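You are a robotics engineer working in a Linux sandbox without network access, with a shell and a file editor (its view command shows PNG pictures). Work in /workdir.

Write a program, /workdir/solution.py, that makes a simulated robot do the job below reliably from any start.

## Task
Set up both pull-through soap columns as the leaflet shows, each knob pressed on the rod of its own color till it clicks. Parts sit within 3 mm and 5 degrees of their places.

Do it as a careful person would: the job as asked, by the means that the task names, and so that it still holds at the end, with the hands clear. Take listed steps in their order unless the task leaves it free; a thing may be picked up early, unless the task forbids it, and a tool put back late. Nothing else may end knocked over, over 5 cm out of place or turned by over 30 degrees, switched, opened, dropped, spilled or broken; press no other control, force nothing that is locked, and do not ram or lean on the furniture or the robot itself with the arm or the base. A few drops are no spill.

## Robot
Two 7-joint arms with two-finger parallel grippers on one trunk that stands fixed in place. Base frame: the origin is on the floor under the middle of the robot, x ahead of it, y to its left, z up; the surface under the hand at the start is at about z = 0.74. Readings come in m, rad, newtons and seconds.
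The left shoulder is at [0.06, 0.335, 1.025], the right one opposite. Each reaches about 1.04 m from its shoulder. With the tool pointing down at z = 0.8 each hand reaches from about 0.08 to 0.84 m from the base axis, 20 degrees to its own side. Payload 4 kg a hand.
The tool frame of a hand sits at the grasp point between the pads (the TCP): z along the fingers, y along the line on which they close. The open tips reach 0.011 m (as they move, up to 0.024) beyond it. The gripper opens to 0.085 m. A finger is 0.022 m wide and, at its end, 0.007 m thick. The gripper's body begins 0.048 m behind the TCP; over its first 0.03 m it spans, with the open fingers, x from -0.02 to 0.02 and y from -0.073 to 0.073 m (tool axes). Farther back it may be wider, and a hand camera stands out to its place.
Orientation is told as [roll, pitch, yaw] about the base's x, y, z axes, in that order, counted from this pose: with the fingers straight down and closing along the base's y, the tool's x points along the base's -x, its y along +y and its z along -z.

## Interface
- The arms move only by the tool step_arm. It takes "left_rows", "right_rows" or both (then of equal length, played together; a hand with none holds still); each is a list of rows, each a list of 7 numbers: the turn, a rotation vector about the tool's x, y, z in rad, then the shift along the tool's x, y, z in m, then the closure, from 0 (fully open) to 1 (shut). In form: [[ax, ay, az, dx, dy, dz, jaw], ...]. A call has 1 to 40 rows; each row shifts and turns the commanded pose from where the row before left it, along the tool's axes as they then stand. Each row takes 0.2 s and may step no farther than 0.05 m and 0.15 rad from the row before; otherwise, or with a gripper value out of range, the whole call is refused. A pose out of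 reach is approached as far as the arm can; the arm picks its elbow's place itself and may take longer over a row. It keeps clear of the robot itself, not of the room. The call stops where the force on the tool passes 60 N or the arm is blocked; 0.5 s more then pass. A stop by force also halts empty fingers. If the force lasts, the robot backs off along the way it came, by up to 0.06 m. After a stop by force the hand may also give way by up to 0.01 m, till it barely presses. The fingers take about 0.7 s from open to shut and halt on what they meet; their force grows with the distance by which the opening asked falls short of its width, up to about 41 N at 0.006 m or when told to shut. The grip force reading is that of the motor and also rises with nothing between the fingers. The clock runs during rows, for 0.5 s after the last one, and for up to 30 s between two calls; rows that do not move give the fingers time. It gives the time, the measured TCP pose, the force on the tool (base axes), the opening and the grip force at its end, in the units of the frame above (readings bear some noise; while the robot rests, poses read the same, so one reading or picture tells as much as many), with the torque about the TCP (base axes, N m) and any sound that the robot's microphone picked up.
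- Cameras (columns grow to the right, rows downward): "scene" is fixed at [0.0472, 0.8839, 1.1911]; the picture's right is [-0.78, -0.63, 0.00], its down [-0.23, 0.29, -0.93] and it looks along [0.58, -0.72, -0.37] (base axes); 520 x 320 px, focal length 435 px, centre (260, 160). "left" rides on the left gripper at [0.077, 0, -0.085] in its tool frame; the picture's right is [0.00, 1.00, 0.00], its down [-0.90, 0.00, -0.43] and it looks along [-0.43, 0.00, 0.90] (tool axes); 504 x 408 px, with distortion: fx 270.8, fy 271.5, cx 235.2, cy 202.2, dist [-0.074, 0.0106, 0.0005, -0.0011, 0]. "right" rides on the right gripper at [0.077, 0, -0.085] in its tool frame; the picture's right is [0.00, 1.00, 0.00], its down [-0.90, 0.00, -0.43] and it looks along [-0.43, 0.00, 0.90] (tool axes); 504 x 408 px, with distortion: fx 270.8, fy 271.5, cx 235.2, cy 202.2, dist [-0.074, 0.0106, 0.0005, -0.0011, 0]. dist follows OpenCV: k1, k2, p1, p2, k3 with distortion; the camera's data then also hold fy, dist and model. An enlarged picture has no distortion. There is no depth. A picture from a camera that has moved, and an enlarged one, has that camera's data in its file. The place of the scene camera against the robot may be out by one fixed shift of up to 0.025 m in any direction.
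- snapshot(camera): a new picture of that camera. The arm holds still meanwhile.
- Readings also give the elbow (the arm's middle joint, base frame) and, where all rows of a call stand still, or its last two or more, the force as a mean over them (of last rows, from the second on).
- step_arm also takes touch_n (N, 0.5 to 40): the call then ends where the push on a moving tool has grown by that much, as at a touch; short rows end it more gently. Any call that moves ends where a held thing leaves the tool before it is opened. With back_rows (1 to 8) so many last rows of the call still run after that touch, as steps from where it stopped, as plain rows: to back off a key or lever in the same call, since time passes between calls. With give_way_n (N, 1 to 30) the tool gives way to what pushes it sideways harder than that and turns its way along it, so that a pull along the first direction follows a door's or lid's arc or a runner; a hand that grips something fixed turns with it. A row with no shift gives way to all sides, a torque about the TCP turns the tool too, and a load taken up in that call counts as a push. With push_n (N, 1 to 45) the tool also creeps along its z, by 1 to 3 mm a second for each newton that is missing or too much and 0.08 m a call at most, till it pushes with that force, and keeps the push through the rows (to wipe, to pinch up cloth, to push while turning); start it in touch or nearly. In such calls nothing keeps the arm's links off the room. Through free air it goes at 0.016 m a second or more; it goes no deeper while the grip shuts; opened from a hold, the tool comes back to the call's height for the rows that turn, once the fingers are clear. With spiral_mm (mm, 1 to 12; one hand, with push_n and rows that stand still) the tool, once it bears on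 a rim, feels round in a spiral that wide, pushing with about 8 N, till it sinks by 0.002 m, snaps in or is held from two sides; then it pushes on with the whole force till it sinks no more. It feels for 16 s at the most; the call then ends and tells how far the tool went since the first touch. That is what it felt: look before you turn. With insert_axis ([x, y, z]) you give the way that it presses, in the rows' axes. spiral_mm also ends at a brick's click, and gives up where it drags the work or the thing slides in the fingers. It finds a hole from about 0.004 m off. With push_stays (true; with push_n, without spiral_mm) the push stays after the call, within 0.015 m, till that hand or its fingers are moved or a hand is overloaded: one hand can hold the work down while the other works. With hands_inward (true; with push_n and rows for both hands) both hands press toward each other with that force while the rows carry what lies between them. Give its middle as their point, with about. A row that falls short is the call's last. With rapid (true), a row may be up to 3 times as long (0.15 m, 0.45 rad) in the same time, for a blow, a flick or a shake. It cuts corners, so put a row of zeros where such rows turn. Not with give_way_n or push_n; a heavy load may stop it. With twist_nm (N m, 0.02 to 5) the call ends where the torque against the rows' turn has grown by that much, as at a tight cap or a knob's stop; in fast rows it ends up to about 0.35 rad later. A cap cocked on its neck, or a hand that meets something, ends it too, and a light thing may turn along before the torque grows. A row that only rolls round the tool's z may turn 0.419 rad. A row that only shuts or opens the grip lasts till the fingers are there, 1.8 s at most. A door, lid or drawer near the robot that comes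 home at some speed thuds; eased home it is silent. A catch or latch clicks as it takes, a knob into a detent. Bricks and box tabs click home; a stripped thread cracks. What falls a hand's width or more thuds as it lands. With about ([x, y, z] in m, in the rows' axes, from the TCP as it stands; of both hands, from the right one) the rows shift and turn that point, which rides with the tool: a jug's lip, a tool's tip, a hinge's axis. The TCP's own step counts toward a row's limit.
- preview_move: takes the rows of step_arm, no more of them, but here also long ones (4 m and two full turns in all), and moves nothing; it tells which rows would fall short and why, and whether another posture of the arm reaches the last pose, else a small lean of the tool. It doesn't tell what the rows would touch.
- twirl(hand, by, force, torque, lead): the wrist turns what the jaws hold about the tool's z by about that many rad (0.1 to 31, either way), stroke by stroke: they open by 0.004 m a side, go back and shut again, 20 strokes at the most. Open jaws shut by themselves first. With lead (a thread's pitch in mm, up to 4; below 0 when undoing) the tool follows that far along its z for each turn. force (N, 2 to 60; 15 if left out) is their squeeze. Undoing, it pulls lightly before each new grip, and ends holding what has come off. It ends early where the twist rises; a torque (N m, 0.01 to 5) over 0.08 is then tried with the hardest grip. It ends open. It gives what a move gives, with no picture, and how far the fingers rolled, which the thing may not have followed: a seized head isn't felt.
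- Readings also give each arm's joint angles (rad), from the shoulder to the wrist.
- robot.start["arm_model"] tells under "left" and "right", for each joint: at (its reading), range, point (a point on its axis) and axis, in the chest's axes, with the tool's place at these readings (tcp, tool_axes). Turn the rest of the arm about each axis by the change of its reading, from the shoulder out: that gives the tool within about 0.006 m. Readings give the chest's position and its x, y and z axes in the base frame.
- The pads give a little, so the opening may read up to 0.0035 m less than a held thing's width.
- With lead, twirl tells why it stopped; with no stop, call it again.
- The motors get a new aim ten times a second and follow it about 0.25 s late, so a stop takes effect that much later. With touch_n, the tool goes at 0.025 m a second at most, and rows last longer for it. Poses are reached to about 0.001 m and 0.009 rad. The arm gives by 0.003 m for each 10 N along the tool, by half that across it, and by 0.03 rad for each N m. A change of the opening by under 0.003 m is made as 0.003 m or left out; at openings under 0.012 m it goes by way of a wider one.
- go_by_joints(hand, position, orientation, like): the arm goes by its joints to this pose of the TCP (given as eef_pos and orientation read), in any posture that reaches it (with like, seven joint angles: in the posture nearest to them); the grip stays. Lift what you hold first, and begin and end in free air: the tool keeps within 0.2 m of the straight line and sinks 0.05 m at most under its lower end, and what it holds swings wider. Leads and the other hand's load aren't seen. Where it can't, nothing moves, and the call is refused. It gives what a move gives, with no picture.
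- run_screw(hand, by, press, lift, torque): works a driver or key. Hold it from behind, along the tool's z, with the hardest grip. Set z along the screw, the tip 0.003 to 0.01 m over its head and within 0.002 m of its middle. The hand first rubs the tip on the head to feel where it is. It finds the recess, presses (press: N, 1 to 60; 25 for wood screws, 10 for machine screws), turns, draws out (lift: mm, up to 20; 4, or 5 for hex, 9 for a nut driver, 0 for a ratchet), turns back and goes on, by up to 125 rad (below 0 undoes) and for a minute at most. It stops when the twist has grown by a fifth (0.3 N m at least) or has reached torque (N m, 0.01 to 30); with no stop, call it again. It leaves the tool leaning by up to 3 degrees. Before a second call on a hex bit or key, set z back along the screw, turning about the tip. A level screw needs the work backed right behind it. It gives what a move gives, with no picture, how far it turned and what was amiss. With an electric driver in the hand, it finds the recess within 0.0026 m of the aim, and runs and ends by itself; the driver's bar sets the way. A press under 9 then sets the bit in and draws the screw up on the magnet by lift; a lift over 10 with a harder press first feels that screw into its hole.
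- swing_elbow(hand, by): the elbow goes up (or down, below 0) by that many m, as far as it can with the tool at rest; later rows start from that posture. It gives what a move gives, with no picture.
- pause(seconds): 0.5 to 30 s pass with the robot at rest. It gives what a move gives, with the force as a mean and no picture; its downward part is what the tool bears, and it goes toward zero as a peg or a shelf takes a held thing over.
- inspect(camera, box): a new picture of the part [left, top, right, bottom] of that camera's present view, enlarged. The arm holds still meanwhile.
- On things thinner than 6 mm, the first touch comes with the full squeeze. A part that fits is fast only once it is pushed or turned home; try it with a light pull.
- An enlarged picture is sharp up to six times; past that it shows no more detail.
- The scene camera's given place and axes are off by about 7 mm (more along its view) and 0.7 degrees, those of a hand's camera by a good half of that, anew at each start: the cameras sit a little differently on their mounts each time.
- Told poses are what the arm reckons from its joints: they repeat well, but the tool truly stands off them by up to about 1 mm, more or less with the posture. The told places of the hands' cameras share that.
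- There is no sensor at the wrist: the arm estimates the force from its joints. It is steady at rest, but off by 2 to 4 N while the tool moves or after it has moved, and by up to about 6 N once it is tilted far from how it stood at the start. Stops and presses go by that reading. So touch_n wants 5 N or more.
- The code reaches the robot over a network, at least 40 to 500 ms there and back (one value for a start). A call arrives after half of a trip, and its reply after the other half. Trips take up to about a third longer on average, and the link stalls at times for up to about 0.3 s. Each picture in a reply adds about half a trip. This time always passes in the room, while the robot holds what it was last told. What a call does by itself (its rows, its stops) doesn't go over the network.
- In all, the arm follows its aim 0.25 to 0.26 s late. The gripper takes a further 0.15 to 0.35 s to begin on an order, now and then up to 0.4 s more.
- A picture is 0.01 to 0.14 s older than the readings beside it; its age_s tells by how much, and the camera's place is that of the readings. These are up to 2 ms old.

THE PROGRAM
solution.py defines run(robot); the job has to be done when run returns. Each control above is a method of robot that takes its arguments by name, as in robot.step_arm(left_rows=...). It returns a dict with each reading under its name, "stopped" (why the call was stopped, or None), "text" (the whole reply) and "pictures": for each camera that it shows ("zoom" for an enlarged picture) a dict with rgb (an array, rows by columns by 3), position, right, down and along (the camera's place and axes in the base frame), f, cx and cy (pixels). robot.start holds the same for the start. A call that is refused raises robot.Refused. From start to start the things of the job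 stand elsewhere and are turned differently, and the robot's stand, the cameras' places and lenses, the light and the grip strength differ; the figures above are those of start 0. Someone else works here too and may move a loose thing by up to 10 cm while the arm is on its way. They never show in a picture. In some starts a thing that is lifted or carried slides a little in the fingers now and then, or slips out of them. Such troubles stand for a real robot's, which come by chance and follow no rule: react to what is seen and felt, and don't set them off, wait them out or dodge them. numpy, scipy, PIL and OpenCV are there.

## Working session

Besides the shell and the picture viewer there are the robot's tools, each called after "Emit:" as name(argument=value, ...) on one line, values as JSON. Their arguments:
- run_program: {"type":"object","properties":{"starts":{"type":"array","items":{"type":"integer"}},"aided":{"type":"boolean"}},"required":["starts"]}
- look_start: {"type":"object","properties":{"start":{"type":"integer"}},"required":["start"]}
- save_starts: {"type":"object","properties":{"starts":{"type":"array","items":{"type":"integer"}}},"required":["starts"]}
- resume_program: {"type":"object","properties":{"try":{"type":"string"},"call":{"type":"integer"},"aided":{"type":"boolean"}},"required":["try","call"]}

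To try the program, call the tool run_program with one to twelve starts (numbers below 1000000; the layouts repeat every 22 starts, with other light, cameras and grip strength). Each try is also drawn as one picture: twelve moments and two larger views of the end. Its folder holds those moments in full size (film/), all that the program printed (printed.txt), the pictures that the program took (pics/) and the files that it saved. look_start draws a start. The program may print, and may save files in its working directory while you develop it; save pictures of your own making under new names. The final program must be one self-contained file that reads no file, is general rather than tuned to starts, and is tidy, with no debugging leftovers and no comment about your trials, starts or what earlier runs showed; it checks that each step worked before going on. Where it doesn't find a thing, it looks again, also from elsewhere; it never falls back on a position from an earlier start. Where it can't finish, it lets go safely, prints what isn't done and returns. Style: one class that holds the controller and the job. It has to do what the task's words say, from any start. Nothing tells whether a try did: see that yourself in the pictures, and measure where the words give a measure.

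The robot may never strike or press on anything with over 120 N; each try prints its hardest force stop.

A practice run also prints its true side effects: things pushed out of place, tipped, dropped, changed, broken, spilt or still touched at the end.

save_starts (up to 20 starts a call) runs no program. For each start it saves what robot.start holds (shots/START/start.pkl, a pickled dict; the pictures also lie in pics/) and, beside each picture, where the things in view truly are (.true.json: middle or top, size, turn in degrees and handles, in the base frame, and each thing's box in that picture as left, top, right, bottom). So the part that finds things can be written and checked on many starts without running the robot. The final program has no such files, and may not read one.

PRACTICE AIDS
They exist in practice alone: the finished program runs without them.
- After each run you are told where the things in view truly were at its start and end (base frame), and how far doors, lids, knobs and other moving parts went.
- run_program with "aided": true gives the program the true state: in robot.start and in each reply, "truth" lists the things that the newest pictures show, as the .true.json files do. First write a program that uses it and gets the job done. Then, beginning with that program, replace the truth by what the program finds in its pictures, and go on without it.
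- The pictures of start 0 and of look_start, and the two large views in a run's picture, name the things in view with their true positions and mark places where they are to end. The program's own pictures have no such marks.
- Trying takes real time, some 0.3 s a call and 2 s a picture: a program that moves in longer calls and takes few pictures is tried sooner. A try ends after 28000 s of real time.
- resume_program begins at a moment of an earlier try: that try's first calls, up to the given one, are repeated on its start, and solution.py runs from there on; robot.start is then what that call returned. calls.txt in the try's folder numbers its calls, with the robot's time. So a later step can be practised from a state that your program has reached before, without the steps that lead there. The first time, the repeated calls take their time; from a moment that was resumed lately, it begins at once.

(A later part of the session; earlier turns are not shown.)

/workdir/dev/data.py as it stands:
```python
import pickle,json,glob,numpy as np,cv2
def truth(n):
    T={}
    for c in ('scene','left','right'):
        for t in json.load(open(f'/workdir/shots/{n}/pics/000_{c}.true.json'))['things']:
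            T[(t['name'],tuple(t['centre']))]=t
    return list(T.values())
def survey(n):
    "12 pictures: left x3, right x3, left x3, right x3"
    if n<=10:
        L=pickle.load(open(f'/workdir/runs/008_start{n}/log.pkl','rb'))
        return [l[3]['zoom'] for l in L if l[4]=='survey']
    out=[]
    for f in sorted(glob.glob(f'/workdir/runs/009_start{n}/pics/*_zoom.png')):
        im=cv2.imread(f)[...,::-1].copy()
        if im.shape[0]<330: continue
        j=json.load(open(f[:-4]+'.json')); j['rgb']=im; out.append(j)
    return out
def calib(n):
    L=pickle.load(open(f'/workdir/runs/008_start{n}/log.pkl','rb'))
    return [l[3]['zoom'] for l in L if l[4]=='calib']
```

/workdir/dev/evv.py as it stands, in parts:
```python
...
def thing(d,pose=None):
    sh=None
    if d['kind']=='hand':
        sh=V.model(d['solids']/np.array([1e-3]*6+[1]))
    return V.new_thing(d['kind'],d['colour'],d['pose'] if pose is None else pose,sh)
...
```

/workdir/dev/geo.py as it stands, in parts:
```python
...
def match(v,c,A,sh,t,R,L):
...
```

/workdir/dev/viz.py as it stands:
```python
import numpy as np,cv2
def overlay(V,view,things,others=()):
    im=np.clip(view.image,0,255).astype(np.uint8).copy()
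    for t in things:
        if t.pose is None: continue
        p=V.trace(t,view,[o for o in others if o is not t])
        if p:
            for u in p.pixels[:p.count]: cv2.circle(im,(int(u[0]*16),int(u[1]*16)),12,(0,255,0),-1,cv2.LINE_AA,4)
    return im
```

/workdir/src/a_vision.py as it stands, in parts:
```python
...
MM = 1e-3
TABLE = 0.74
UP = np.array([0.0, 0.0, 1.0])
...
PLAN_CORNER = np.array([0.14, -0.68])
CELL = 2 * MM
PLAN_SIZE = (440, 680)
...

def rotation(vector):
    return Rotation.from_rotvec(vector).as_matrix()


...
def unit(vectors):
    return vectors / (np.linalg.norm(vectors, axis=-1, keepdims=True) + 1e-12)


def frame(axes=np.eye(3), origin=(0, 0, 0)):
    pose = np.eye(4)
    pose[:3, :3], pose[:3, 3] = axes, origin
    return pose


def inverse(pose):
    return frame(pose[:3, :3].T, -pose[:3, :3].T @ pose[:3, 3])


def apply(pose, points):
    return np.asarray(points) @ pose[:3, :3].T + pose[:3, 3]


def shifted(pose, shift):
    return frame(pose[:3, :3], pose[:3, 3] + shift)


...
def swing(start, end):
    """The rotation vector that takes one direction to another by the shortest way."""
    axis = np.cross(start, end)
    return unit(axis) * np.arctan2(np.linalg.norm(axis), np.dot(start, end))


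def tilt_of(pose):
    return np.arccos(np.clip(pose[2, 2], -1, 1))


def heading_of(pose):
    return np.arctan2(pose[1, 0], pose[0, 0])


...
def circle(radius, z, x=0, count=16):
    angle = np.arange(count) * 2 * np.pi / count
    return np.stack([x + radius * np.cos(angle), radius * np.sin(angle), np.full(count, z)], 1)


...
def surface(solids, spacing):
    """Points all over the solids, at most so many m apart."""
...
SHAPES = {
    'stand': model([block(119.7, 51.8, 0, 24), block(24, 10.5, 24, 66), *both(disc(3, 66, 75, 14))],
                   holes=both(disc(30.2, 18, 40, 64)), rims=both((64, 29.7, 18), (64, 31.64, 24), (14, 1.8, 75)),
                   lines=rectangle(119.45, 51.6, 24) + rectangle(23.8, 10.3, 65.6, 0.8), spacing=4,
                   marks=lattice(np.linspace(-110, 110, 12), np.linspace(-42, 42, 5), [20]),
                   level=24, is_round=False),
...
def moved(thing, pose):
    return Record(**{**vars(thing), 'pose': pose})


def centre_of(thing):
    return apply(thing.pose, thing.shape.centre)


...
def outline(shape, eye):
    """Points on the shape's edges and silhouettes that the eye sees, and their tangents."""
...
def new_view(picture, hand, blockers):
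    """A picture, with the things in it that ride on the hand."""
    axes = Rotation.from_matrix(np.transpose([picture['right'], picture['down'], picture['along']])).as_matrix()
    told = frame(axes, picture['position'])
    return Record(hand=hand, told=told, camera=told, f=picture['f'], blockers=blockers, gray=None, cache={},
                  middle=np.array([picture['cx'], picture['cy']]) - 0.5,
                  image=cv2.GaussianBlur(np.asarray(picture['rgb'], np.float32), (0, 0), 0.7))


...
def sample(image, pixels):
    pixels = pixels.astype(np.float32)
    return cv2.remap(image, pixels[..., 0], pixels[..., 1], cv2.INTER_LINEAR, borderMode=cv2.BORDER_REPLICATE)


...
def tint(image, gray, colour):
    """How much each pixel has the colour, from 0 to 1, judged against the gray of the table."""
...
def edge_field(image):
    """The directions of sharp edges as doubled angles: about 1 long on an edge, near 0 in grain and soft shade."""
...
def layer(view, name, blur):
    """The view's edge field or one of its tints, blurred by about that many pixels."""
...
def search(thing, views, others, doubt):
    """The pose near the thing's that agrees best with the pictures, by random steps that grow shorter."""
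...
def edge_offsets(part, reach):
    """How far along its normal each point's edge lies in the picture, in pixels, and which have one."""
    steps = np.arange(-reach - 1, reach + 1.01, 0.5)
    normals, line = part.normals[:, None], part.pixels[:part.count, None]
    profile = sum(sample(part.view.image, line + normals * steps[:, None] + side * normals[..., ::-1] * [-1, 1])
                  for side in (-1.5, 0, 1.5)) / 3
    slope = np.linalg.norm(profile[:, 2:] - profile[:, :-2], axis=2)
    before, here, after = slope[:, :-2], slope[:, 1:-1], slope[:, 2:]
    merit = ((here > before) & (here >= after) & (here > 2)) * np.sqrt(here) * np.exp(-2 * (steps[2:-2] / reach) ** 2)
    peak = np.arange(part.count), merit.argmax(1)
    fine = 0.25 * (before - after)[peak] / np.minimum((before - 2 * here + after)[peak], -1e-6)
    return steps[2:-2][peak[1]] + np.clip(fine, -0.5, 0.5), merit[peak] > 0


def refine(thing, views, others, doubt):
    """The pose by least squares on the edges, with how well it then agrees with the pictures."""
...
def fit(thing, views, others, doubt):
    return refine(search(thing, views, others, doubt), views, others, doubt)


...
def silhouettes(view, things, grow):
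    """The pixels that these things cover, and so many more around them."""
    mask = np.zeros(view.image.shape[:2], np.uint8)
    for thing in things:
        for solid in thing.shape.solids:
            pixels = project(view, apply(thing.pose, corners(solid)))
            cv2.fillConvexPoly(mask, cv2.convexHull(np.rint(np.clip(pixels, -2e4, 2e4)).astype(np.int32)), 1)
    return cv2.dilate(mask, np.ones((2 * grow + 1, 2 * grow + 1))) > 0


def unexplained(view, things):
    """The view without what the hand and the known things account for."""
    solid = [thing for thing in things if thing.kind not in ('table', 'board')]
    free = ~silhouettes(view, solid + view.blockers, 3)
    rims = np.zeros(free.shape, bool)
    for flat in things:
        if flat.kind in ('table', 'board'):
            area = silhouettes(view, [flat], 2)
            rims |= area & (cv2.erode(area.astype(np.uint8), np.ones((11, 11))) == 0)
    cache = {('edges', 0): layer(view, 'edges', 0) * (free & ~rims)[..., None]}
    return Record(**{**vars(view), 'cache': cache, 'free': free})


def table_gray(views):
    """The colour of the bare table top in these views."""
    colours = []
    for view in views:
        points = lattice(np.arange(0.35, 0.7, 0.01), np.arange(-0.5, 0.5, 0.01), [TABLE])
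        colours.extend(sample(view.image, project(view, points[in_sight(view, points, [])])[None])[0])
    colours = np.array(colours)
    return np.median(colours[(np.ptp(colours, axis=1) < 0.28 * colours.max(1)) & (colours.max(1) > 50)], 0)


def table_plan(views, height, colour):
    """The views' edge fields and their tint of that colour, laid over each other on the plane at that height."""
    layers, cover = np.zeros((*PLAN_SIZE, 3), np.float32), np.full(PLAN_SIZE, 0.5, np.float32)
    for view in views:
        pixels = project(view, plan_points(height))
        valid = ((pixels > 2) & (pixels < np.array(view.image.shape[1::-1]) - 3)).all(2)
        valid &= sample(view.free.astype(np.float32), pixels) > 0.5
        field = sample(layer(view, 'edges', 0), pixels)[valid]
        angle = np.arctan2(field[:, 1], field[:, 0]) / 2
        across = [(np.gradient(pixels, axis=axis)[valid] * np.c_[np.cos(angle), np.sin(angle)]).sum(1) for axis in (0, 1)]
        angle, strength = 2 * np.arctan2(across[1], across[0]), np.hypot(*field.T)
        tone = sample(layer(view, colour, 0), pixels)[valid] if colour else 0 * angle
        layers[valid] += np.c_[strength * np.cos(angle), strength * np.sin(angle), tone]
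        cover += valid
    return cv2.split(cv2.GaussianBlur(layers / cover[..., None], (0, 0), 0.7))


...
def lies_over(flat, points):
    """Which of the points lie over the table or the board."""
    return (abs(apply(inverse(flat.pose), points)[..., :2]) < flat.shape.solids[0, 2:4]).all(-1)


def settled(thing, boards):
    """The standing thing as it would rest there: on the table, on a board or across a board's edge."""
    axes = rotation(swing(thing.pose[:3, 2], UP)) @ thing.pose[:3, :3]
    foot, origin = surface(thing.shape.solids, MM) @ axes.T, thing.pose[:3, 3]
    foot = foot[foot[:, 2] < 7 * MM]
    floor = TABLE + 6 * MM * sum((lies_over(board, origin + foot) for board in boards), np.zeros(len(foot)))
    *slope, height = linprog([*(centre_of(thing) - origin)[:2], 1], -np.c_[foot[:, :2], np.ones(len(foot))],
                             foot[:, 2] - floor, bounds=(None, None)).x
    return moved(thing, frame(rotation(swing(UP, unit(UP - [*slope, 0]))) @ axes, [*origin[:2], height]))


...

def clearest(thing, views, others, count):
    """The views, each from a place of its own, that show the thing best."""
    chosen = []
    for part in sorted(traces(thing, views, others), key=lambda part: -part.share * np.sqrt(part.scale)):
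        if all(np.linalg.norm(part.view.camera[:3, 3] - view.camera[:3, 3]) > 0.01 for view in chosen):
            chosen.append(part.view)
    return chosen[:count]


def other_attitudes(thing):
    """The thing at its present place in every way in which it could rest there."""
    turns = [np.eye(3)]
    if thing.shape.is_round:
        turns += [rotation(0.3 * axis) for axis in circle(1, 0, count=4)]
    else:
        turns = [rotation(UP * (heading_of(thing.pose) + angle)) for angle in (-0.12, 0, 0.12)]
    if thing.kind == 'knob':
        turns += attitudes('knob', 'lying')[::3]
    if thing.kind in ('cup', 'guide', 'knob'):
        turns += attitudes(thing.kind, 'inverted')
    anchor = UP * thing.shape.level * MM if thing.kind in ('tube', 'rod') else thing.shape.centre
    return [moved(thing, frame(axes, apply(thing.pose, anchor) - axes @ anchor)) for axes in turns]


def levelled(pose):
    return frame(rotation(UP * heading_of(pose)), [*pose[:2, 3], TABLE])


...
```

```bash
cd /workdir && sed -n 318,400p src/a_vision.py; cat dev/wrap.py; cat dev/build.py
```

```text
    """Which points lie in the picture with none of the other things before them."""
    pixels, eye = project(view, points), view.camera[:3, 3]
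    seen = ((pixels > 4) & (pixels < np.array(view.image.shape[1::-1]) - 5)).all(1)
    for other in [*view.blockers, *others]:
        if not seen.any():
            break
        offset = centre_of(other) - eye
        if np.linalg.norm(np.cross(unit(points[seen] - eye), offset), axis=1).min() < other.shape.size + 2 * MM:
            back = inverse(other.pose)
            margin = {'hand': 1.0, 'table': -3.0, 'board': -1.0, 'ring': -0.5}.get(other.kind, 0.5) * MM
            seen[seen] = ~hides(other.shape, apply(back, points[seen]), apply(back, eye), margin)
    return seen


def tint(image, gray, colour):
    """How much each pixel has the colour, from 0 to 1, judged against the gray of the table."""
    red, green, blue = np.log((image + 4) / (gray.astype(np.float32) + 4)).transpose(2, 0, 1)
    warm, yellow, light = red - green, green - blue, np.maximum(red, green)
    if colour == 'orange':
        return ramp(warm, 0.34, 0.48) * ramp(yellow, 0.1, 0.25)
    if colour == 'brown':
        return ramp(warm, 0.17, 0.24) * ramp(warm, 0.55, 0.42) * ramp(yellow, 0.15, 0.25) * ramp(light, -0.9, -0.5)
    if colour == 'tan':
        return ramp(warm, 0.04, 0.09) * ramp(warm, 0.24, 0.18) * ramp(yellow, 0.1, 0.18) * ramp(light, -0.4, -0.1)
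    if colour == 'pink':
        return ramp(warm, 0.15, 0.3) * ramp(yellow, 0.12, 0.0)
    if colour == 'teal':
        return ramp(warm, -0.12, -0.25)
    if colour == 'gray':
        return ramp(np.hypot(warm, yellow), 0.12, 0.07) * ramp(abs(light), 0.7, 0.5)
    if colour == 'white':
        return ramp(np.hypot(warm, yellow), 0.2, 0.1) * ramp(light, -0.05, min(0.3, np.log(255 / gray.max())))
    return ramp(np.hypot(warm, yellow), 0.25, 0.12) * ramp(light, -0.3, -0.6)


def edge_field(image):
    """The directions of sharp edges as doubled angles: about 1 long on an edge, near 0 in grain and soft shade."""
    detail = image - cv2.GaussianBlur(image, (0, 0), 3)
    gx, gy = cv2.Sobel(detail, -1, 1, 0), cv2.Sobel(detail, -1, 0, 1)
    xx, yy, xy = (cv2.GaussianBlur(cv2.transform(a * b, np.ones((1, 3))), (0, 0), 0.7)
                  for a, b in ((gx, gx), (gy, gy), (gx, gy)))
    energy = xx + yy
    grain = float(np.percentile(energy[::3, ::3], 40))
    scale = np.maximum(energy, 0.15 * cv2.dilate(energy, np.ones((7, 7)))) + 3 * grain + 4
    return np.dstack([xx - yy, 2 * xy]) / scale[..., None]


def layer(view, name, blur):
    """The view's edge field or one of its tints, blurred by about that many pixels."""
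    key = name, 0 if blur < 1.2 else min(16, 2 ** round(np.log2(blur)))
    if key not in view.cache:
        if key[1]:
            view.cache[key] = cv2.GaussianBlur(layer(view, name, 0), (0, 0), key[1])
        else:
            view.cache[key] = edge_field(view.image) if name == 'edges' else tint(view.image, view.gray, name)
    return view.cache[key]


# ---------------------------------------------------------------- fitting a model to pictures

def trace(thing, view, others):
    """Where the thing's edges and marks lie in the view, and how they move with its pose."""
    eye, axes, pivot = view.camera[:3, 3], view.camera[:3, :3], pivot_of(thing)
    points, tangents = outline(thing.shape, apply(inverse(thing.pose), eye))
    count = len(points)
    points = apply(thing.pose, np.vstack([points, thing.shape.marks]))
    seen = in_sight(view, points, others)
    tangents, points = tangents[seen[:count]] @ thing.pose[:3, :3].T, points[seen]
    if len(tangents) < 8:
        return None
    local = (points - eye) @ axes
    by_shift = (axes.T[:2] - (local[:, :2] / local[:, 2:])[..., None] * axes[:, 2]) * (view.f / local[:, 2, None, None])
    along = unit((by_shift[:len(tangents)] @ tangents[..., None])[..., 0])
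    normals = along[:, ::-1] * [-1, 1]
    return Record(view=view, points=points, pixels=project(view, points), count=len(normals), normals=normals,
                  doubled=np.stack([normals[:, 0] ** 2 - normals[:, 1] ** 2, 2 * normals.prod(1)], 1),
                  motion=np.concatenate([by_shift, np.cross((points - pivot)[:, None], by_shift)], 2),
                  scale=view.f / np.median(local[:, 2]), share=seen[:count].mean())


def traces(thing, views, others):
    return [found for found in (trace(thing, view, others) for view in views) if found]



# ================= DEV ONLY =================
import pickle as _pk, time as _tm, traceback as _tb, sys as _sys
_D = Record(log=open('log.txt', 'w', buffering=1), ev=[], n=0, t0=_tm.time(), job=None, truth=[], seen={}, depth=0)
def _say(*a): print(f"{_D.job.readings['clock'] if _D.job else 0:6.1f}", *a, file=_D.log)
def _ps(p): return None if p is None else f"{(p[:3,3]*1e3).round(1).tolist()} t{np.degrees(tilt_of(p)):.1f} h{np.degrees(heading_of(p)):.1f}"
class _Proxy:
    def __init__(s, r): s._r = r; s.start = r.start; s.Refused = r.Refused; s.calls = 0
    def __getattr__(s, name):
        def f(**k):
            s.calls += 1
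            try: r = getattr(s._r, name)(**k)
            except s._r.Refused as e: _say('REFUSED', name, e); raise
            if r.get('truth'):
                _D.truth = r['truth']
                for t in _D.truth:
                    old = _D.seen.setdefault(t['name'], []); c = np.array([*t['centre'], t.get('tilt', 0) / 1000])
                    if not any(np.linalg.norm(c - o) < 0.004 for o in old) and not any(a.load and a.load.kind in t['name'] for a in (_D.job.arms if _D.job else [])):
                        if _D.job.surveys and _D.job.arms[0].mount is not None: _say('  TRUTH', t['name'], t['centre'], t.get('tilt'))
                        old.append(c)
            if name == 'inspect': _D.n += 1
            elif name == 'preview_move':
                if 'every row' not in r['text']: _say('  preview', r['text'][:200].replace('\n', ' '))
            else:
                h = 'left' if 'left_rows' in k or k.get('hand') == 'left' else 'right'
                extra = [l for l in r['text'].split('\n') if not l.startswith(('clock', 'left', 'right', 'chest'))]
                _say(f"  #{s.calls} {h[0]} n{len(k.get(h+'_rows', []))}", {a: b for a, b in k.items() if 'rows' not in a} or '', (np.array(r[h+'_eef_pos'])*1e3).round(1).tolist(), 'F', list(map(float,r[h+'_wrist_force'])), 'w', round(r[h+'_width']*1e3, 1), 'j', np.round(r[h+'_joint angles'], 1).tolist()[3:], *extra)
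            return r
        return f
_nv = new_view
def new_view(picture, hand, blockers):
    v = _nv(picture, hand, blockers); v.index = _D.n; v.rgb = picture['rgb']; return v
_fit = fit
def _lite(t): return dict(kind=t.kind, colour=t.colour, pose=t.pose, solids=t.shape.solids if t.kind == 'hand' else None)
_D.views = {}
def fit(thing, views, others, doubt):
    r = _fit(thing, views, others, doubt)
    f = _sys._getframe(1)
    while f.f_code.co_name.startswith('<'): f = f.f_back
    for v in views: _D.views[v.index] = dict(told=v.told, camera=v.camera, f=v.f, middle=v.middle, gray=v.gray, hand=v.hand, blockers=[_lite(b) for b in v.blockers], rgb=cv2.imencode('.png', v.rgb)[1] if v.index not in _D.views else _D.views[v.index]['rgb'])
    _D.ev.append(dict(who=f.f_code.co_name, clock=_D.job.readings['clock'], start=_lite(thing), pose=r.pose, match=r.match, evidence=r.evidence, views=[v.index for v in views], others=[_lite(o) for o in others], doubt=doubt, truth=[t for t in _D.truth if thing.kind in t['name']]))
    if f.f_code.co_name in ('locate_stand', 'entries', 'confirm', 'calibrate'):
        rel = inverse(_D.job.stand.pose) @ r.pose
        _say(f'  fit[{len(_D.ev)-1}]', f.f_code.co_name, thing.kind, f'm{r.match:.2f}', 'rel', _ps(rel))
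    return r
def _wrap(name, after):
    old = getattr(ColumnSetup, name)
    def f(self, *a, **k):
        t = _tm.process_time(); r = old(self, *a, **k); m = after(self, r, *a)
        if m is not None: _say(name, m, f'[{_tm.process_time()-t:.1f}s ev{len(_D.ev)}]')
        return r
    setattr(ColumnSetup, name, f)
_wrap('survey', lambda s, r: ''.join(f"\n   {t.kind} {t.colour} m{t.match:.2f} {_ps(t.pose)}" for t in s.things))
_wrap('calibrate', lambda s, r, a: f"{a.name} {(a.mount[:3,3]*1e3).round(1)} {(rotation_vector(a.mount[:3,:3])*1e3).round(1)} {_ps(s.stand.pose)}")
def _err(t):
    c = [q for q in _D.truth if t.kind in q['name'] and 'board' not in q['name'] and not (t.kind == 'rod' and 'guide' in q['name'])]
    if not c: return ''
    q = min(c, key=lambda q: np.linalg.norm(centre_of(t) - q['centre']))
    return f" ERR {((centre_of(t) - q['centre']) * 1e3).round().astype(int).tolist()} tilt {q.get('tilt')}"
_wrap('measure', lambda s, r, p, v: f"{p.kind} m{r.match:.2f} {_ps(r.pose)}" + _err(r))
_wrap('find', lambda s, r, p, v: f"{p.kind} m{r.match:.2f} {_ps(r.pose)}" if r else f'{p.kind} NONE')
_wrap('plan', lambda s, r, p, st: f"{p.kind} {r.arm.name} cost {r.cost:.2f} lean {np.degrees(tilt_of(r.hold@frame(DOWN))):.0f} open {r.opening*1e3:.0f} roll {roll_of(r.arm,r.pick):.1f}->{roll_of(r.arm,r.place):.1f} {'seat' if r.goal.step else 'spot'}")
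_wrap('measure_load', lambda s, r, a: f"{a.load.kind} m{max(e['match'] for e in _D.ev[-1:]):.2f} in tool {_ps(frame(DOWN)@inverse(a.hold))}" + _err(a.load))
_wrap('confirm', lambda s, r, a, st: f"{st.kind} OK")
_rel = ColumnSetup.release
def _release(self, arm, *a):
    _say('release', arm.load.kind, 'rel', _ps(inverse(self.stand.pose) @ arm.load.pose)); return _rel(self, arm, *a)
ColumnSetup.release = _release
_adv = ColumnSetup.advance
def _advance(self, step):
    _say('=== advance', step.kind, step.colour, step.pocket, f'real {_tm.time()-_D.t0:.0f}')
    try: return _adv(self, step)
    except Exception as e: _say('TROUBLE', repr(e)); raise
ColumnSetup.advance = _advance
def run(robot):
    try:
        _D.job = ColumnSetup(_Proxy(robot))
        if _DEV.get('steps'): _D.job.steps = _D.job.steps[:_DEV['steps']]
        _D.job.run()
    except Exception: print(_tb.format_exc()[-900:]); _say(_tb.format_exc())
    finally:
        _pk.dump((_D.ev, _D.views), open('ev.pkl', 'wb')); _say(f"END real {_tm.time()-_D.t0:.0f}")
import sys
s=open('/workdir/src/a_vision.py').read()+open('/workdir/src/b_job.py').read()
open('/workdir/src/full.py','w').write(s)
if 'final' not in sys.argv:
    opt={a.split('=')[0]:eval(a.split('=')[1]) for a in sys.argv[1:]}
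    s+=f'\n_DEV = {opt!r}\n'+open('/workdir/dev/wrap.py').read()
open('/workdir/solution.py','w').write(s)
compile(s,'solution.py','exec')
```

```bash
cd /workdir && cat dev/evv.py dev/mock.py dev/t8.py; ls runs; free -m; df -h . | tail -1
```

```text
"""usage: evv.py RUN idx... : overlay of fit events -> dev/m.png"""
import sys,pickle,numpy as np,cv2
sys.path[:0]=['/workdir/src','/workdir/dev']
import full as V
from mont import mont
def load(run):
    return pickle.load(open(f'/workdir/runs/{run}/ev.pkl','rb'))
def thing(d,pose=None):
    sh=None
    if d['kind']=='hand':
        sh=V.model(d['solids']/np.array([1e-3]*6+[1]))
    return V.new_thing(d['kind'],d['colour'],d['pose'] if pose is None else pose,sh)
def view(views,i):
    v=views[i]
    rgb=cv2.imdecode(v['rgb'],1)
    return V.Record(hand=v['hand'],told=v['told'],camera=v['camera'],f=v['f'],blockers=[thing(b) for b in v['blockers']],gray=v['gray'],cache={},middle=v['middle'],image=cv2.GaussianBlur(rgb.astype(np.float32),(0,0),0.7),rgb=rgb)
def draw(vw,t,others,col=(0,255,0),im=None):
    im=vw.rgb.copy() if im is None else im
    p=V.trace(t,vw,others)
    if p:
        for u in p.pixels[:p.count]: cv2.circle(im,(int(u[0]*16),int(u[1]*16)),14,col,-1,cv2.LINE_AA,4)
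    return im
if __name__=='__main__':
    ev,views=load(sys.argv[1]); ims=[]; cols=3; scale=1
    for a in sys.argv[2:]:
        if a.startswith('c'): cols=int(a[1:]); continue
        if a.startswith('s'): scale=float(a[1:]); continue
        raw=a.endswith('r'); e=ev[int(a.rstrip('r'))]
        for i in e['views']:
            vw=view(views,i)
            im=vw.rgb.copy() if raw else draw(vw,thing(e['start'],e['pose']),[thing(o) for o in e['others']])
            cv2.putText(im,f"{a} {e['who']} {e['start']['kind']} {e['match']:.2f}",(4,16),0,0.55,(255,255,0),2)
            ims.append(im)
    mont(ims,cols,'/workdir/dev/m.png',scale)
import sys,time,pickle; sys.path[:0]=['/workdir/dev','/workdir/src']
import full as S
from full import *
from data import truth
class Mock:
    class Refused(Exception): pass
    def __init__(s,n):
        s.start=pickle.load(open(f'/workdir/shots/{n}/start.pkl','rb')); s.r=dict(s.start); s.job=None; s.t=0; s.floor=None
    def step_arm(s,touch_n=None,**k):
        (key,rows),=k.items(); h=key[:-5]; arm=[a for a in s.job.arms if a.name==h][0]; T=s.job.tool(arm); assert 0<len(rows)<=40,len(rows)
        for r in rows:
            assert np.linalg.norm(r[:3])<=.15 and np.linalg.norm(r[3:6])<=.05 and 0<=r[6]<=1,r
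            T=T@frame(rotation(r[:3]),r[3:6]); s.worst=max(getattr(s,'worst',0),np.linalg.norm(apply(T,-.309*UP)-arm.shoulder))
        s.t+=.2*len(rows)+.6
        roll=arm.side*(tool_state(arm,T)[5]-bearing(arm,apply(T,-.309*UP)))
        w=.085*(1-rows[-1][6])
        if w==0: w=s.width
        s.r.update({h+'_eef_pos':T[:3,3],h+'_orientation':Rotation.from_matrix(T[:3,:3]@DOWN).as_euler('xyz'),h+'_width':w,h+'_joint angles':[0]*6+[2.9-roll],'stopped':None,'text':'click'})
        return s.r
    def preview_move(s,**k):
        (key,rows),=k.items(); assert 0<len(rows)<=40,len(rows); return {'text':'every row is in reach'}
    def pause(s,**k): return s.r
class J(ColumnSetup):
    def look(s,*a,**k): return None
    def locate(s,*a): pass
    def locate_stand(s,*a): pass
    def measure_load(s,*a): pass
    def entries(s,arm,step): return [apply(s.stand.pose,[step.pocket*POCKET,0,h*MM]) for h,_ in HANDLING[step.kind].entries]
    def confirm(s,arm,step): step.part.pose=s.seat(step); step.done=True
    def fetch(s,part,step):
        s.robot.width=HANDLING[part.kind].width*MM; a=super().fetch(part,step); p=s.last
        s.msg+=f" {part.kind[0]}{a.name[0].upper()}{np.degrees(tilt_of(p.hold@frame(DOWN))):.0f}{'' if p.goal.step else '*'}/{p.cost:.1f}"; return a
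    def plan(s,*a): s.last=super().plan(*a); return s.last
def load(n):
    r=Mock(n); j=J(r); r.job=j; j.msg=f'{n}'; j.surveys=1
    W,_=pickle.load(open(f'/tmp/w{n}.pkl','rb'))
    for w in W:
        t=[t for t in j.things if t.kind==w.kind and t.pose is None and (t.colour==w.colour)]
        if not t: continue
        if n==11 and w.kind=='tube' and w.match<.3: w.pose=frame(origin=np.array([q for q in truth(n) if 'tube' in q['name'] and q['centre'][1]<0][0]['centre'])-[0,0,.045])
        if w.kind=='knob' and w.colour=='pink' and n in(15,16): w.pose=frame(rotation(UP*(1.5 if n==15 else -.3))@rotation([0,1.66,0])); w.pose[:3,3]=np.array([q for q in truth(n) if 'pink knob' in q['name']][0]['centre'])-w.pose[:3,2]*.011
        j.adopt(t[0],w)
    return r,j
if __name__=='__main__':
  for n in map(int,sys.argv[1:]):
    r,j=load(n); t=time.time(); j.run(); print(j.msg,f'sim {r.t:.0f} cpu {time.time()-t:.0f} reach {r.worst:.3f}',flush=True)
import sys,time,pickle; sys.path[:0]=['dev','src']
import full as V
from full import *
from data import truth
for n in range(22):
    W,views=pickle.load(open(f'/tmp/w{n}.pkl','rb'))
    for v in views: v.image=v.image.astype(np.float32)
    t0=time.time(); t=table_top(views); h=apply(t.pose,t.shape.hull)
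    boards=[w for w in W if w.kind=='board']; msg=''
    t1=time.time()
    for w in W:
        if w.kind in PARTS:
            q=min((q for q in truth(n) if w.kind in q['name']),key=lambda q:np.linalg.norm(centre_of(w)-q['centre']),default=None)
            if q and np.linalg.norm(centre_of(w)-q['centre'])<.006 and q.get('tilt',0)<45:
                r=settled(moved(new_thing(w.kind,None),w.pose),boards); a=np.degrees(tilt_of(r.pose))
                if a>1 or q.get('tilt',0)>1: msg+=f" {w.kind}{a:.0f}/{q.get('tilt')}/{(centre_of(r)[2]-q['centre'][2])*1e3:.0f}"
    print(n,h.min(0)[:2].round(2),h.max(0)[:2].round(2),f'{np.degrees(wrapped(heading_of(t.pose),np.pi/2)):.0f} {t1-t0:.1f}s {time.time()-t1:.1f}s',msg)
003_start3
004_start3
005_start3
006_start15
007_start3
008_start0
008_start1
008_start10
008_start2
008_start3
008_start4
008_start5
008_start6
008_start7
008_start8
008_start9
009_start11
009_start12
009_start13
009_start14
009_start15
009_start16
009_start17
009_start18
009_start19
009_start20
009_start21
010_start0
011_start1
011_start10
011_start2
011_start3
011_start4
011_start5
011_start6
011_start7
011_start8
011_start9
               total        used        free      shared  buff/cache   available
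Mem:            3984         338        3450          13         418        3646
Swap:              0           0           0
/dev/vda        252G  2.7G   79G   4% /
```

```bash
cd /workdir && for n in 5 7 8; do echo "--- $n"; grep -n -B5 -A3 "TROUBLE.*slipped" runs/011_start$n/log.txt | cut -c1-210; grep TRUTH runs/011_start$n/log.txt | head -20 | cut -c1-100; done; cat dev/data.py | head -40; ls /tmp/w*.pkl | wc -l
```

```text
--- 5
129- 202.8   #121 l n5 {'touch_n': 8} [651.2, 276.2, 772.3] F [-1.6, -1.0, 0.2] w 41.6 j [1.2, -0.6, 1.2, 0.3]
130- 204.7   #122 l n1  [651.3, 276.2, 772.8] F [-1.6, -1.1, 0.5] w 24.1 j [1.2, -0.6, 1.2, 0.3]
131- 207.1   #123 l n3  [651.3, 276.1, 797.3] F [-0.1, -0.6, -1.3] w 24.1 j [1.2, -0.6, 1.2, 0.3]
132- 208.6   #124 l n21  [651.1, 276.4, 855.0] F [-0.8, -1.5, -1.7] w 0.0 j [1.1, -0.5, 1.3, 0.3] stopped in row 4 (left hand): the held thing left the tool; the commanded pose is now the measured one
133- 210.3   #125 r n0 {'seconds': 1.0} [348.9, -448.7, 1050.8] F [0.1, 0.0, -0.3] w 85.2 j [1.8, 0.0, 1.3, 2.7]
134: 212.4 TROUBLE RuntimeError('the yoke slipped out of the left hand')
135- 212.4   #126 l n5  [651.4, 276.6, 930.1] F [-1.7, -0.1, -1.2] w 0.0 j [1.0, -0.5, 1.5, 0.2]
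136- 214.4 === advance yoke black 0 real 888
137- 214.4   #127 l n34  [455.1, 196.0, 1031.0] F [0.0, -1.3, -0.9] w 84.8 j [1.6, -0.0, 1.3, 2.8]
 138.0   TRUTH end cup [0.568, -0.087, 0.767] 0
 182.5   TRUTH end cup [0.575, 0.04, 0.767] 0
 312.4   TRUTH double ring yoke [0.572, -0.022, 0.81] 0
 356.4   TRUTH column tube [0.576, 0.041, 0.806] 0
 403.1   TRUTH column tube [0.568, -0.086, 0.806] 0
 442.1   TRUTH teal disc rod [0.568, -0.085, 0.824] 0
 485.7   TRUTH pink disc rod [0.576, 0.041, 0.824] 0
 540.9   TRUTH spoked rod guide [0.576, 0.041, 0.852] 0
 557.4   TRUTH spoked rod guide [0.457, -0.487, 0.747] 0
 565.4   TRUTH thumb nut [0.568, -0.868, 0.746] 0
 572.7   TRUTH thumb nut [0.642, -0.868, 0.746] 0
 606.8   TRUTH spoked rod guide [0.569, -0.085, 0.852] 0
 653.2   TRUTH teal knob [0.569, -0.085, 0.888] 0
 707.2   TRUTH pink knob [0.577, 0.041, 0.888] 0
--- 7
76- 125.9   #73 r n7 {'touch_n': 8} [574.6, -247.5, 774.8] F [0.5, 0.2, 0.9] w 76.3 j [1.6, 0.1, 0.8, 1.8]
77- 128.2   #74 r n1  [574.8, -247.7, 775.2] F [0.6, 0.0, 1.0] w 58.7 j [1.6, 0.1, 0.8, 1.8]
78- 130.5   #75 r n3  [574.5, -247.6, 800.2] F [-0.4, 0.6, -2.0] w 58.7 j [1.6, 0.1, 0.8, 1.8]
79- 134.3   #76 r n17  [590.1, -71.6, 857.0] F [0.0, 0.4, -0.9] w 2.5 j [1.2, 0.1, 1.1, 1.9] stopped in row 11 (right hand): the held thing left the tool; the commanded pose is now the measured one
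80- 137.8   #77 r n0 {'seconds': 1.0} [590.1, -71.6, 857.0] F [-0.1, 0.5, -1.0] w 0.0 j [1.2, 0.1, 1.1, 1.9]
81: 139.8 TROUBLE RuntimeError('the cup slipped out of the right hand')
82- 139.8   TRUTH end cup [0.582, -0.132, 0.753] 7
83- 139.8   #78 r n5  [590.1, -71.9, 930.3] F [-0.2, 0.5, -1.9] w 0.0 j [1.1, 0.1, 1.3, 1.9]
84- 141.7 === advance cup orange -1 real 775
 139.8   TRUTH end cup [0.582, -0.132, 0.753] 7
 228.8   TRUTH end cup [0.596, -0.02, 0.767] 0
 274.5   TRUTH end cup [0.483, 0.039, 0.767] 0
 311.5   TRUTH double ring yoke [0.539, 0.011, 0.81] 0
 351.2   TRUTH column tube [0.483, 0.039, 0.806] 0
 395.8   TRUTH column tube [0.596, -0.019, 0.806] 0
 435.0   TRUTH teal disc rod [0.595, -0.018, 0.824] 0
 476.8   TRUTH pink disc rod [0.481, 0.038, 0.824] 0
 518.9   TRUTH spoked rod guide [0.483, 0.038, 0.852] 0
 575.2   TRUTH spoked rod guide [0.595, -0.019, 0.852] 0
 621.6   TRUTH teal knob [0.598, -0.018, 0.888] 0
--- 8
152- 234.7   #142 l n9 {'touch_n': 8} [450.1, 443.2, 832.3] F [1.0, -1.5, 0.2] w 69.3 j [2.0, -0.2, 0.7, -0.5]
153- 237.5   #143 l n1  [450.4, 443.2, 832.6] F [0.3, -0.7, -1.2] w 51.3 j [2.0, -0.2, 0.7, -0.5]
154- 239.7   #144 l n3  [450.4, 443.1, 857.3] F [-1.9, 0.8, -2.4] w 51.3 j [1.9, -0.2, 0.7, -0.5]
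155- 241.3   #145 l n17  [495.6, 182.5, 918.7] F [0.3, -1.4, -3.0] w 40.5 j [1.7, -0.1, 1.0, -1.2] heard: thud stopped in row 14 (left hand): the held thing left the tool; the commanded pose is now the measured
156- 245.0   #146 r n0 {'seconds': 1.0} [350.6, -449.5, 1050.3] F [-0.1, -0.8, -1.8] w 85.2 j [1.8, -0.0, 1.3, 2.7]
157: 247.1 TROUBLE RuntimeError('the tube slipped out of the left hand')
158- 247.1   TRUTH column tube [0.408, 0.194, 0.766] 90
159- 247.1   #147 l n1  [495.3, 183.0, 929.4] F [0.6, -0.7, -3.3] w 0.0 j [1.7, -0.1, 1.0, -1.2]
160- 248.3 === advance tube None 1 real 948
 143.7   TRUTH end cup [0.434, 0.026, 0.767] 0
 180.2   TRUTH end cup [0.505, 0.134, 0.767] 0
 217.0   TRUTH double ring yoke [0.469, 0.079, 0.81] 0
 247.1   TRUTH column tube [0.408, 0.194, 0.766] 90
 341.0   TRUTH column tube [0.505, 0.132, 0.806] 0
import pickle,json,glob,numpy as np,cv2
def truth(n):
    T={}
    for c in ('scene','left','right'):
        for t in json.load(open(f'/workdir/shots/{n}/pics/000_{c}.true.json'))['things']:
            T[(t['name'],tuple(t['centre']))]=t
    return list(T.values())
def survey(n):
    "12 pictures: left x3, right x3, left x3, right x3"
    if n<=10:
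        L=pickle.load(open(f'/workdir/runs/008_start{n}/log.pkl','rb'))
        return [l[3]['zoom'] for l in L if l[4]=='survey']
    out=[]
    for f in sorted(glob.glob(f'/workdir/runs/009_start{n}/pics/*_zoom.png')):
        im=cv2.imread(f)[...,::-1].copy()
        if im.shape[0]<330: continue
        j=json.load(open(f[:-4]+'.json')); j['rgb']=im; out.append(j)
    return out
def calib(n):
    L=pickle.load(open(f'/workdir/runs/008_start{n}/log.pkl','rb'))
    return [l[3]['zoom'] for l in L if l[4]=='calib']
22
```

```bash
cd /workdir && cp -r src dev/src_v2 && python - <<'EOF'
import re
p='src/a_vision.py'; s=open(p).read()
def rep(a,b,n=1):
    global s
    assert s.count(a)>=1,a
    s=s.replace(a,b) if n==0 else s.replace(a,b,n)
rep('''def rotation(vector):
    return Rotation.from_rotvec(vector).as_matrix()
''','''def rotation(vector):
    return cv2.Rodrigues(np.array(vector, float))[0]
''')
rep('''def heading_of(pose):''','''def way_of(pose):
    tilt = tilt_of(pose)
    return 'upright' if tilt < 0.9 else 'lying' if tilt < 2.3 else 'inverted'


def heading_of(pose):''')
rep('''def centre_of(thing):''','''def among(thing, things):
    return any(thing is other for other in things)


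def centre_of(thing):''')
rep('''    return Record(hand=hand, told=told, camera=told, f=picture['f'], blockers=blockers, gray=None, cache={},
                  middle=np.array([picture['cx'], picture['cy']]) - 0.5,
                  image=cv2.GaussianBlur(np.asarray(picture['rgb'], np.float32), (0, 0), 0.7))
''','''    rgb = np.asarray(picture['rgb'], np.uint8)
    return Record(hand=hand, told=told, camera=told, f=picture['f'], middle=np.array([picture['cx'], picture['cy']]) - 0.5,
                  rgb=rgb, size=np.array(rgb.shape[1::-1]), edges=edge_field(smoothed(rgb)), novel=True,
                  blockers=blockers, gray=None, cache={})


def smoothed(rgb):
    return cv2.GaussianBlur(rgb.astype(np.float32), (0, 0), 0.7)
''')
rep("(pixels < np.array(view.image.shape[1::-1]) - 5)","(pixels < view.size - 5)")
rep("(pixels < np.array(view.image.shape[1::-1]) - 3)","(pixels < view.size - 3)")
rep('''    """The view's edge field or one of its tints, blurred by about that many pixels."""''','''    """The view's image, its edge field or one of its tints, blurred by about that many pixels."""''')
rep('''        else:
            view.cache[key] = edge_field(view.image) if name == 'edges' else tint(view.image, view.gray, name)
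''','''        elif name == 'image':
            view.cache[key] = smoothed(view.rgb)
        elif name == 'edges':
            view.cache[key] = view.edges * view.novel
        else:
            view.cache[key] = tint(layer(view, 'image', 0), view.gray, name)
''')
rep("sample(part.view.image, line","sample(layer(part.view, 'image', 0), line")
rep('''    return refine(search(thing, views, others, doubt), views, others, doubt)
''','''    found = refine(search(thing, views, others, doubt), views, others, doubt)
    for view in views:
        view.cache.clear()
    return found


def likeliest(fits):
    """The fit with the most evidence; for a knob, whose attitudes differ little in outline, with the best match."""
    return max(fits, default=None, key=lambda found: found.evidence if found.kind != 'knob'
               else found.match + 0.05 * (way_of(found.pose) == 'upright'))
''')
rep("mask = np.zeros(view.image.shape[:2], np.uint8)","mask = np.zeros(view.size[::-1], np.uint8)")
rep('''    cache = {('edges', 0): layer(view, 'edges', 0) * (free & ~rims)[..., None]}
    return Record(**{**vars(view), 'cache': cache, 'free': free})
''','''    return Record(**{**vars(view), 'cache': {}, 'free': free, 'novel': (free & ~rims)[..., None]})
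''')
rep("colours.extend(sample(view.image,","colours.extend(sample(smoothed(view.rgb),")
rep('''        cover += valid
''','''        cover += valid
        view.cache.clear()
''')
a=s.index('def settled('); b=s.index('def clearest(')
s=s[:a]+'''def resting_tilt(kind, way):
    return np.radians({'upright': 0, 'lying': 98 if kind == 'rod' else 91, 'inverted': 180}[way])


def settled(thing, boards):
    """The thing as it would rest there: on the table, on a board or across a board's edge."""
    axis, origin, tilt = thing.pose[:3, 2], thing.pose[:3, 3], resting_tilt(thing.kind, way_of(thing.pose))
    axes = rotation(swing(axis, unit(axis * [1, 1, 0]) * np.sin(tilt) + UP * np.cos(tilt))) @ thing.pose[:3, :3]
    foot = surface(thing.shape.solids, MM) @ axes.T
    foot = foot[foot[:, 2] < foot[:, 2].min() + 7 * MM]
    floor = TABLE + 6 * MM * sum((lies_over(board, origin + foot) for board in boards), np.zeros(len(foot)))
    *slope, height = linprog([*(axes @ thing.shape.centre)[:2], 1], -np.c_[foot[:, :2], np.ones(len(foot))],
                             foot[:, 2] - floor, bounds=[(-0.4, 0.4)] * 2 + [(None, None)]).x
    return moved(thing, frame(rotation(swing(UP, unit(UP - [*slope, 0]))) @ axes, [*origin[:2], height]))


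def response(shape, pose, height, layers):
    """For each cell of the plan, how well the shape fits there; a lone straight edge counts for little."""
    half = int(shape.size / CELL) + 10

    def filtered(plane, points, values):
        kernel = np.zeros((2 * half + 1, 2 * half + 1), np.float32)
        np.add.at(kernel, tuple(np.rint(points[:, :2] / CELL + half).astype(int).T), values)
        return cv2.filter2D(plane, -1, kernel, borderType=cv2.BORDER_CONSTANT)

    points, tangents = outline(shape, apply(inverse(pose), [0, 0, 3]))
    points, tangents, marks = apply(pose, points), tangents @ pose[:3, :3].T, apply(pose, shape.marks)
    near = abs(points[:, 2] - height) < (15 if way_of(pose) == 'upright' else 30) * MM
    points, angles = points[near], 2 * np.arctan2(tangents[near, 0], -tangents[near, 1])
    side = np.linalg.svd(points[:, :2] - points[:, :2].mean(0), full_matrices=False)[0].sum(1) > 0
    one, other = (np.maximum(sum(filtered(plane, points[mask], wave(angles[mask]) / len(angles))
                                 for plane, wave in zip(layers, (np.cos, np.sin))), 0) for mask in (side, ~side))
    total = 0.25 * (one + other) + 1.5 * np.sqrt(one * other)
    if len(marks):
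        area = np.zeros((2 * half + 1, 2 * half + 1), np.uint8)
        cv2.fillConvexPoly(area, cv2.convexHull(np.rint(marks[:, 1::-1] / CELL + half).astype(np.int32)), 1)
        around = (np.argwhere(cv2.dilate(area, np.ones((19, 19))) > cv2.dilate(area, np.ones((11, 11)))) - half) * CELL
        total += filtered(layers[2], np.vstack([marks[:, :2], around]),
                          np.r_[np.full(len(marks), 1 / len(marks)), np.full(len(around), -0.8 / len(around))])
    return total


def resting(shape, axes, point):
    """The pose in which the shape, so turned, has its middle over the point and its lowest part level with it."""
    return frame(axes, point - axes @ shape.centre * [1, 1, 0] - UP * (shape.hull @ axes[2]).min())


def candidates(thing, way, views, region, floor, count):
    """The likeliest poses of the thing, resting in that way at that height, among the plan's cells in the region."""
    shape, turns = thing.shape, attitudes(thing.kind, way)
    poses = [resting(shape, axes, UP * floor) for axes in turns]
    height = apply(poses[0], UP * shape.level * MM if way == 'upright' else shape.centre)[2]
    layers = table_plan(views, height, thing.colour)
    best, which, found = np.zeros(PLAN_SIZE), np.zeros(PLAN_SIZE, int), []
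    for index, pose in enumerate(poses):
        merit = response(shape, pose, height, layers) * region
        best, which = np.maximum(best, merit), np.where(merit > best, index, which)
    for _ in range(count):
        cell = np.unravel_index(best.argmax(), PLAN_SIZE)
        if best[cell] > 0.05:
            found.append(shifted(poses[which[cell]], [*(PLAN_CORNER + np.array(cell) * CELL), 0]))
        cv2.circle(best, cell[::-1], max(8, int(shape.size / CELL) // 3 + 3), -1, -1)
    return found


def attitudes(kind, way):
    """The turns in which a thing may rest in that way."""
    if kind == 'leaflet':
        headings = range(-45, 46, 5)
    elif way == 'lying':
        headings = range(0, 180 if kind == 'tube' else 360, 10)
    else:
        headings = [0] if SHAPES[kind].is_round else range(0, 180, 6)
    return [rotation(UP * heading) @ rotation([0, resting_tilt(kind, way), 0]) for heading in np.radians(headings)]


'''+s[b:]
a=s.index('def other_attitudes('); b=s.index('def levelled(')
s=s[:a]+'''def other_attitudes(thing):
    """The thing at its present place in the other ways in which it could rest or lean there."""
    present, way = thing.pose[:3, :3], way_of(thing.pose)
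    turns = [rotation(0.3 * axis) @ present for axis in circle(1, 0, count=4)]
    if way == 'lying' or not thing.shape.is_round:
        turns += [rotation(UP * angle) @ present for angle in (-0.12, 0.12)]
    if way == 'upright':
        turns += [rotation(swing(present[:, 2], UP)) @ present]
    if thing.kind in ('cup', 'guide', 'knob'):
        turns += attitudes(thing.kind, 'upright') + attitudes(thing.kind, 'inverted')
    if thing.kind == 'knob':
        turns += attitudes('knob', 'lying')[::4]
    anchor = UP * thing.shape.level * MM if way == 'upright' and thing.kind in ('tube', 'rod') else thing.shape.centre
    return [moved(thing, frame(axes, apply(thing.pose, anchor) - axes @ anchor)) for axes in turns]


'''+s[b:]
open(p,'w').write(s)
EOF
cat dev/t4.py | head -50; ls runs/011_start8 | head; ls runs/011_start8/pics | wc -l
```

```text
import sys,time; sys.path[:0]=['dev','src']
from data import *; from mont import mont
import a_vision as V
from a_vision import *
from viz import overlay
CAM=frame(Rotation.from_matrix(np.array([[0,1,0],[-.903,0,-.43],[-.43,0,.903]]).T).as_matrix(),[.077,0,-.085])
def mk(p,h):
    v=new_view(p,h,[]); v.blockers=[new_thing('hand',None,v.told@inverse(CAM),model(finger_solids(.085)))]; return v
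def tr(n,name): return [t for t in truth(n) if name in t['name']]
def pick(q,views,others,k=4):
    out=[]
    for a in sorted(traces(q,views,others),key=lambda a:-a.share*a.scale**.5):
        if all(np.linalg.norm(a.view.camera[:3,3]-b.camera[:3,3])>.01 for b in out): out.append(a.view)
    return out[:k]
def cands(kind,col,views,others,count,doubt,ways=('upright',),sub=None):
    t=new_thing(kind,col); out=[]; U=[unexplained(v,others) for v in views]
    for w in ways:
        for p in candidates(t,attitudes(kind,w),U,count):
            q=moved(t,p); out.append(fit(q,pick(q,U,others,3),others,doubt))
    return sorted(out,key=lambda a:-a.evidence)
def world(n,verbose=True):
    t0=time.time(); P=survey(n); H={'left':[mk(p,'left') for p in P[:3]+P[6:9]],'right':[mk(p,'right') for p in P[3:6]+P[9:]]}
    for h in H:
        g=table_gray(H[h])
        for v in H[h]: v.gray=g
    views=H['left']+H['right']; wide=[v for v in views if v.f<300]
    lf=cands('leaflet','white',wide,[],2,(.012,.003,.005,.06))[0]
    st=cands('stand','brown',wide,[lf],2,(.006,.004,.005,.06))[0]; t1=time.time()
    msg=f'{n} '
    for h in H:
        C=[mk(p,h) for p in (calib(n)[:4] if h=='left' else calib(n)[4:])] if n<=10 else []
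        for v in C: v.gray=H[h][0].gray
        S=[]
        for v in C+H[h]:
            f=fit(st,[v],[],(.007,.007,.01,.05)); p=trace(f,v,[])
            if p and f.match>.5 and p.count>120: S.append((f,p))
        m,st.pose=mount_correction(st,S)
        for v in H[h]: v.camera=v.told@m
        if verbose>1: print(h,len(S),np.round([f.match for f,_ in S],2),(m[:3,3]*1e3).round(1),(rotation_vector(m[:3,:3])*1e3).round(1))
    t2=time.time()
    lf=fit(lf,wide,[],(.008,.002,.005,.03)); W=[lf,st]
    spec=[('board','tan',2,'board'),('cup','orange',2,'cup'),('yoke','black',1,'yoke'),('guide','white',2,'guide'),('rod','pink',1,'pink disc'),('rod','teal',1,'teal disc'),('knob','pink',1,'pink knob'),('knob','teal',1,'teal knob'),('ring','brown',2,None),('tube',None,2,'tube')]
    def err(t,name):
        e=[np.linalg.norm(centre_of(t)-q['centre']) for q in tr(n,name)]
        return f'{min(e)*1e3:.0f}' if e else '?'
    msg+=f'leaf {lf.match:.2f}/{err(lf,"leaflet")} stand {st.match:.2f}/{err(st,"stand")} '
    for kind,col,k,name in spec:
        d={'board':(.008,.0003,.001,.05),'ring':(.003,.0005,.001,.01)}.get(kind,(.004,.003,.13,.06))
        c=cands(kind,col,wide if kind=='board' else views,W,k+(3 if kind=='tube' else 1),d); got=[]
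        for q in c:
calls.txt
ev.pkl
film
film.png
log.txt
pics
printed.txt
solution.py
390
```

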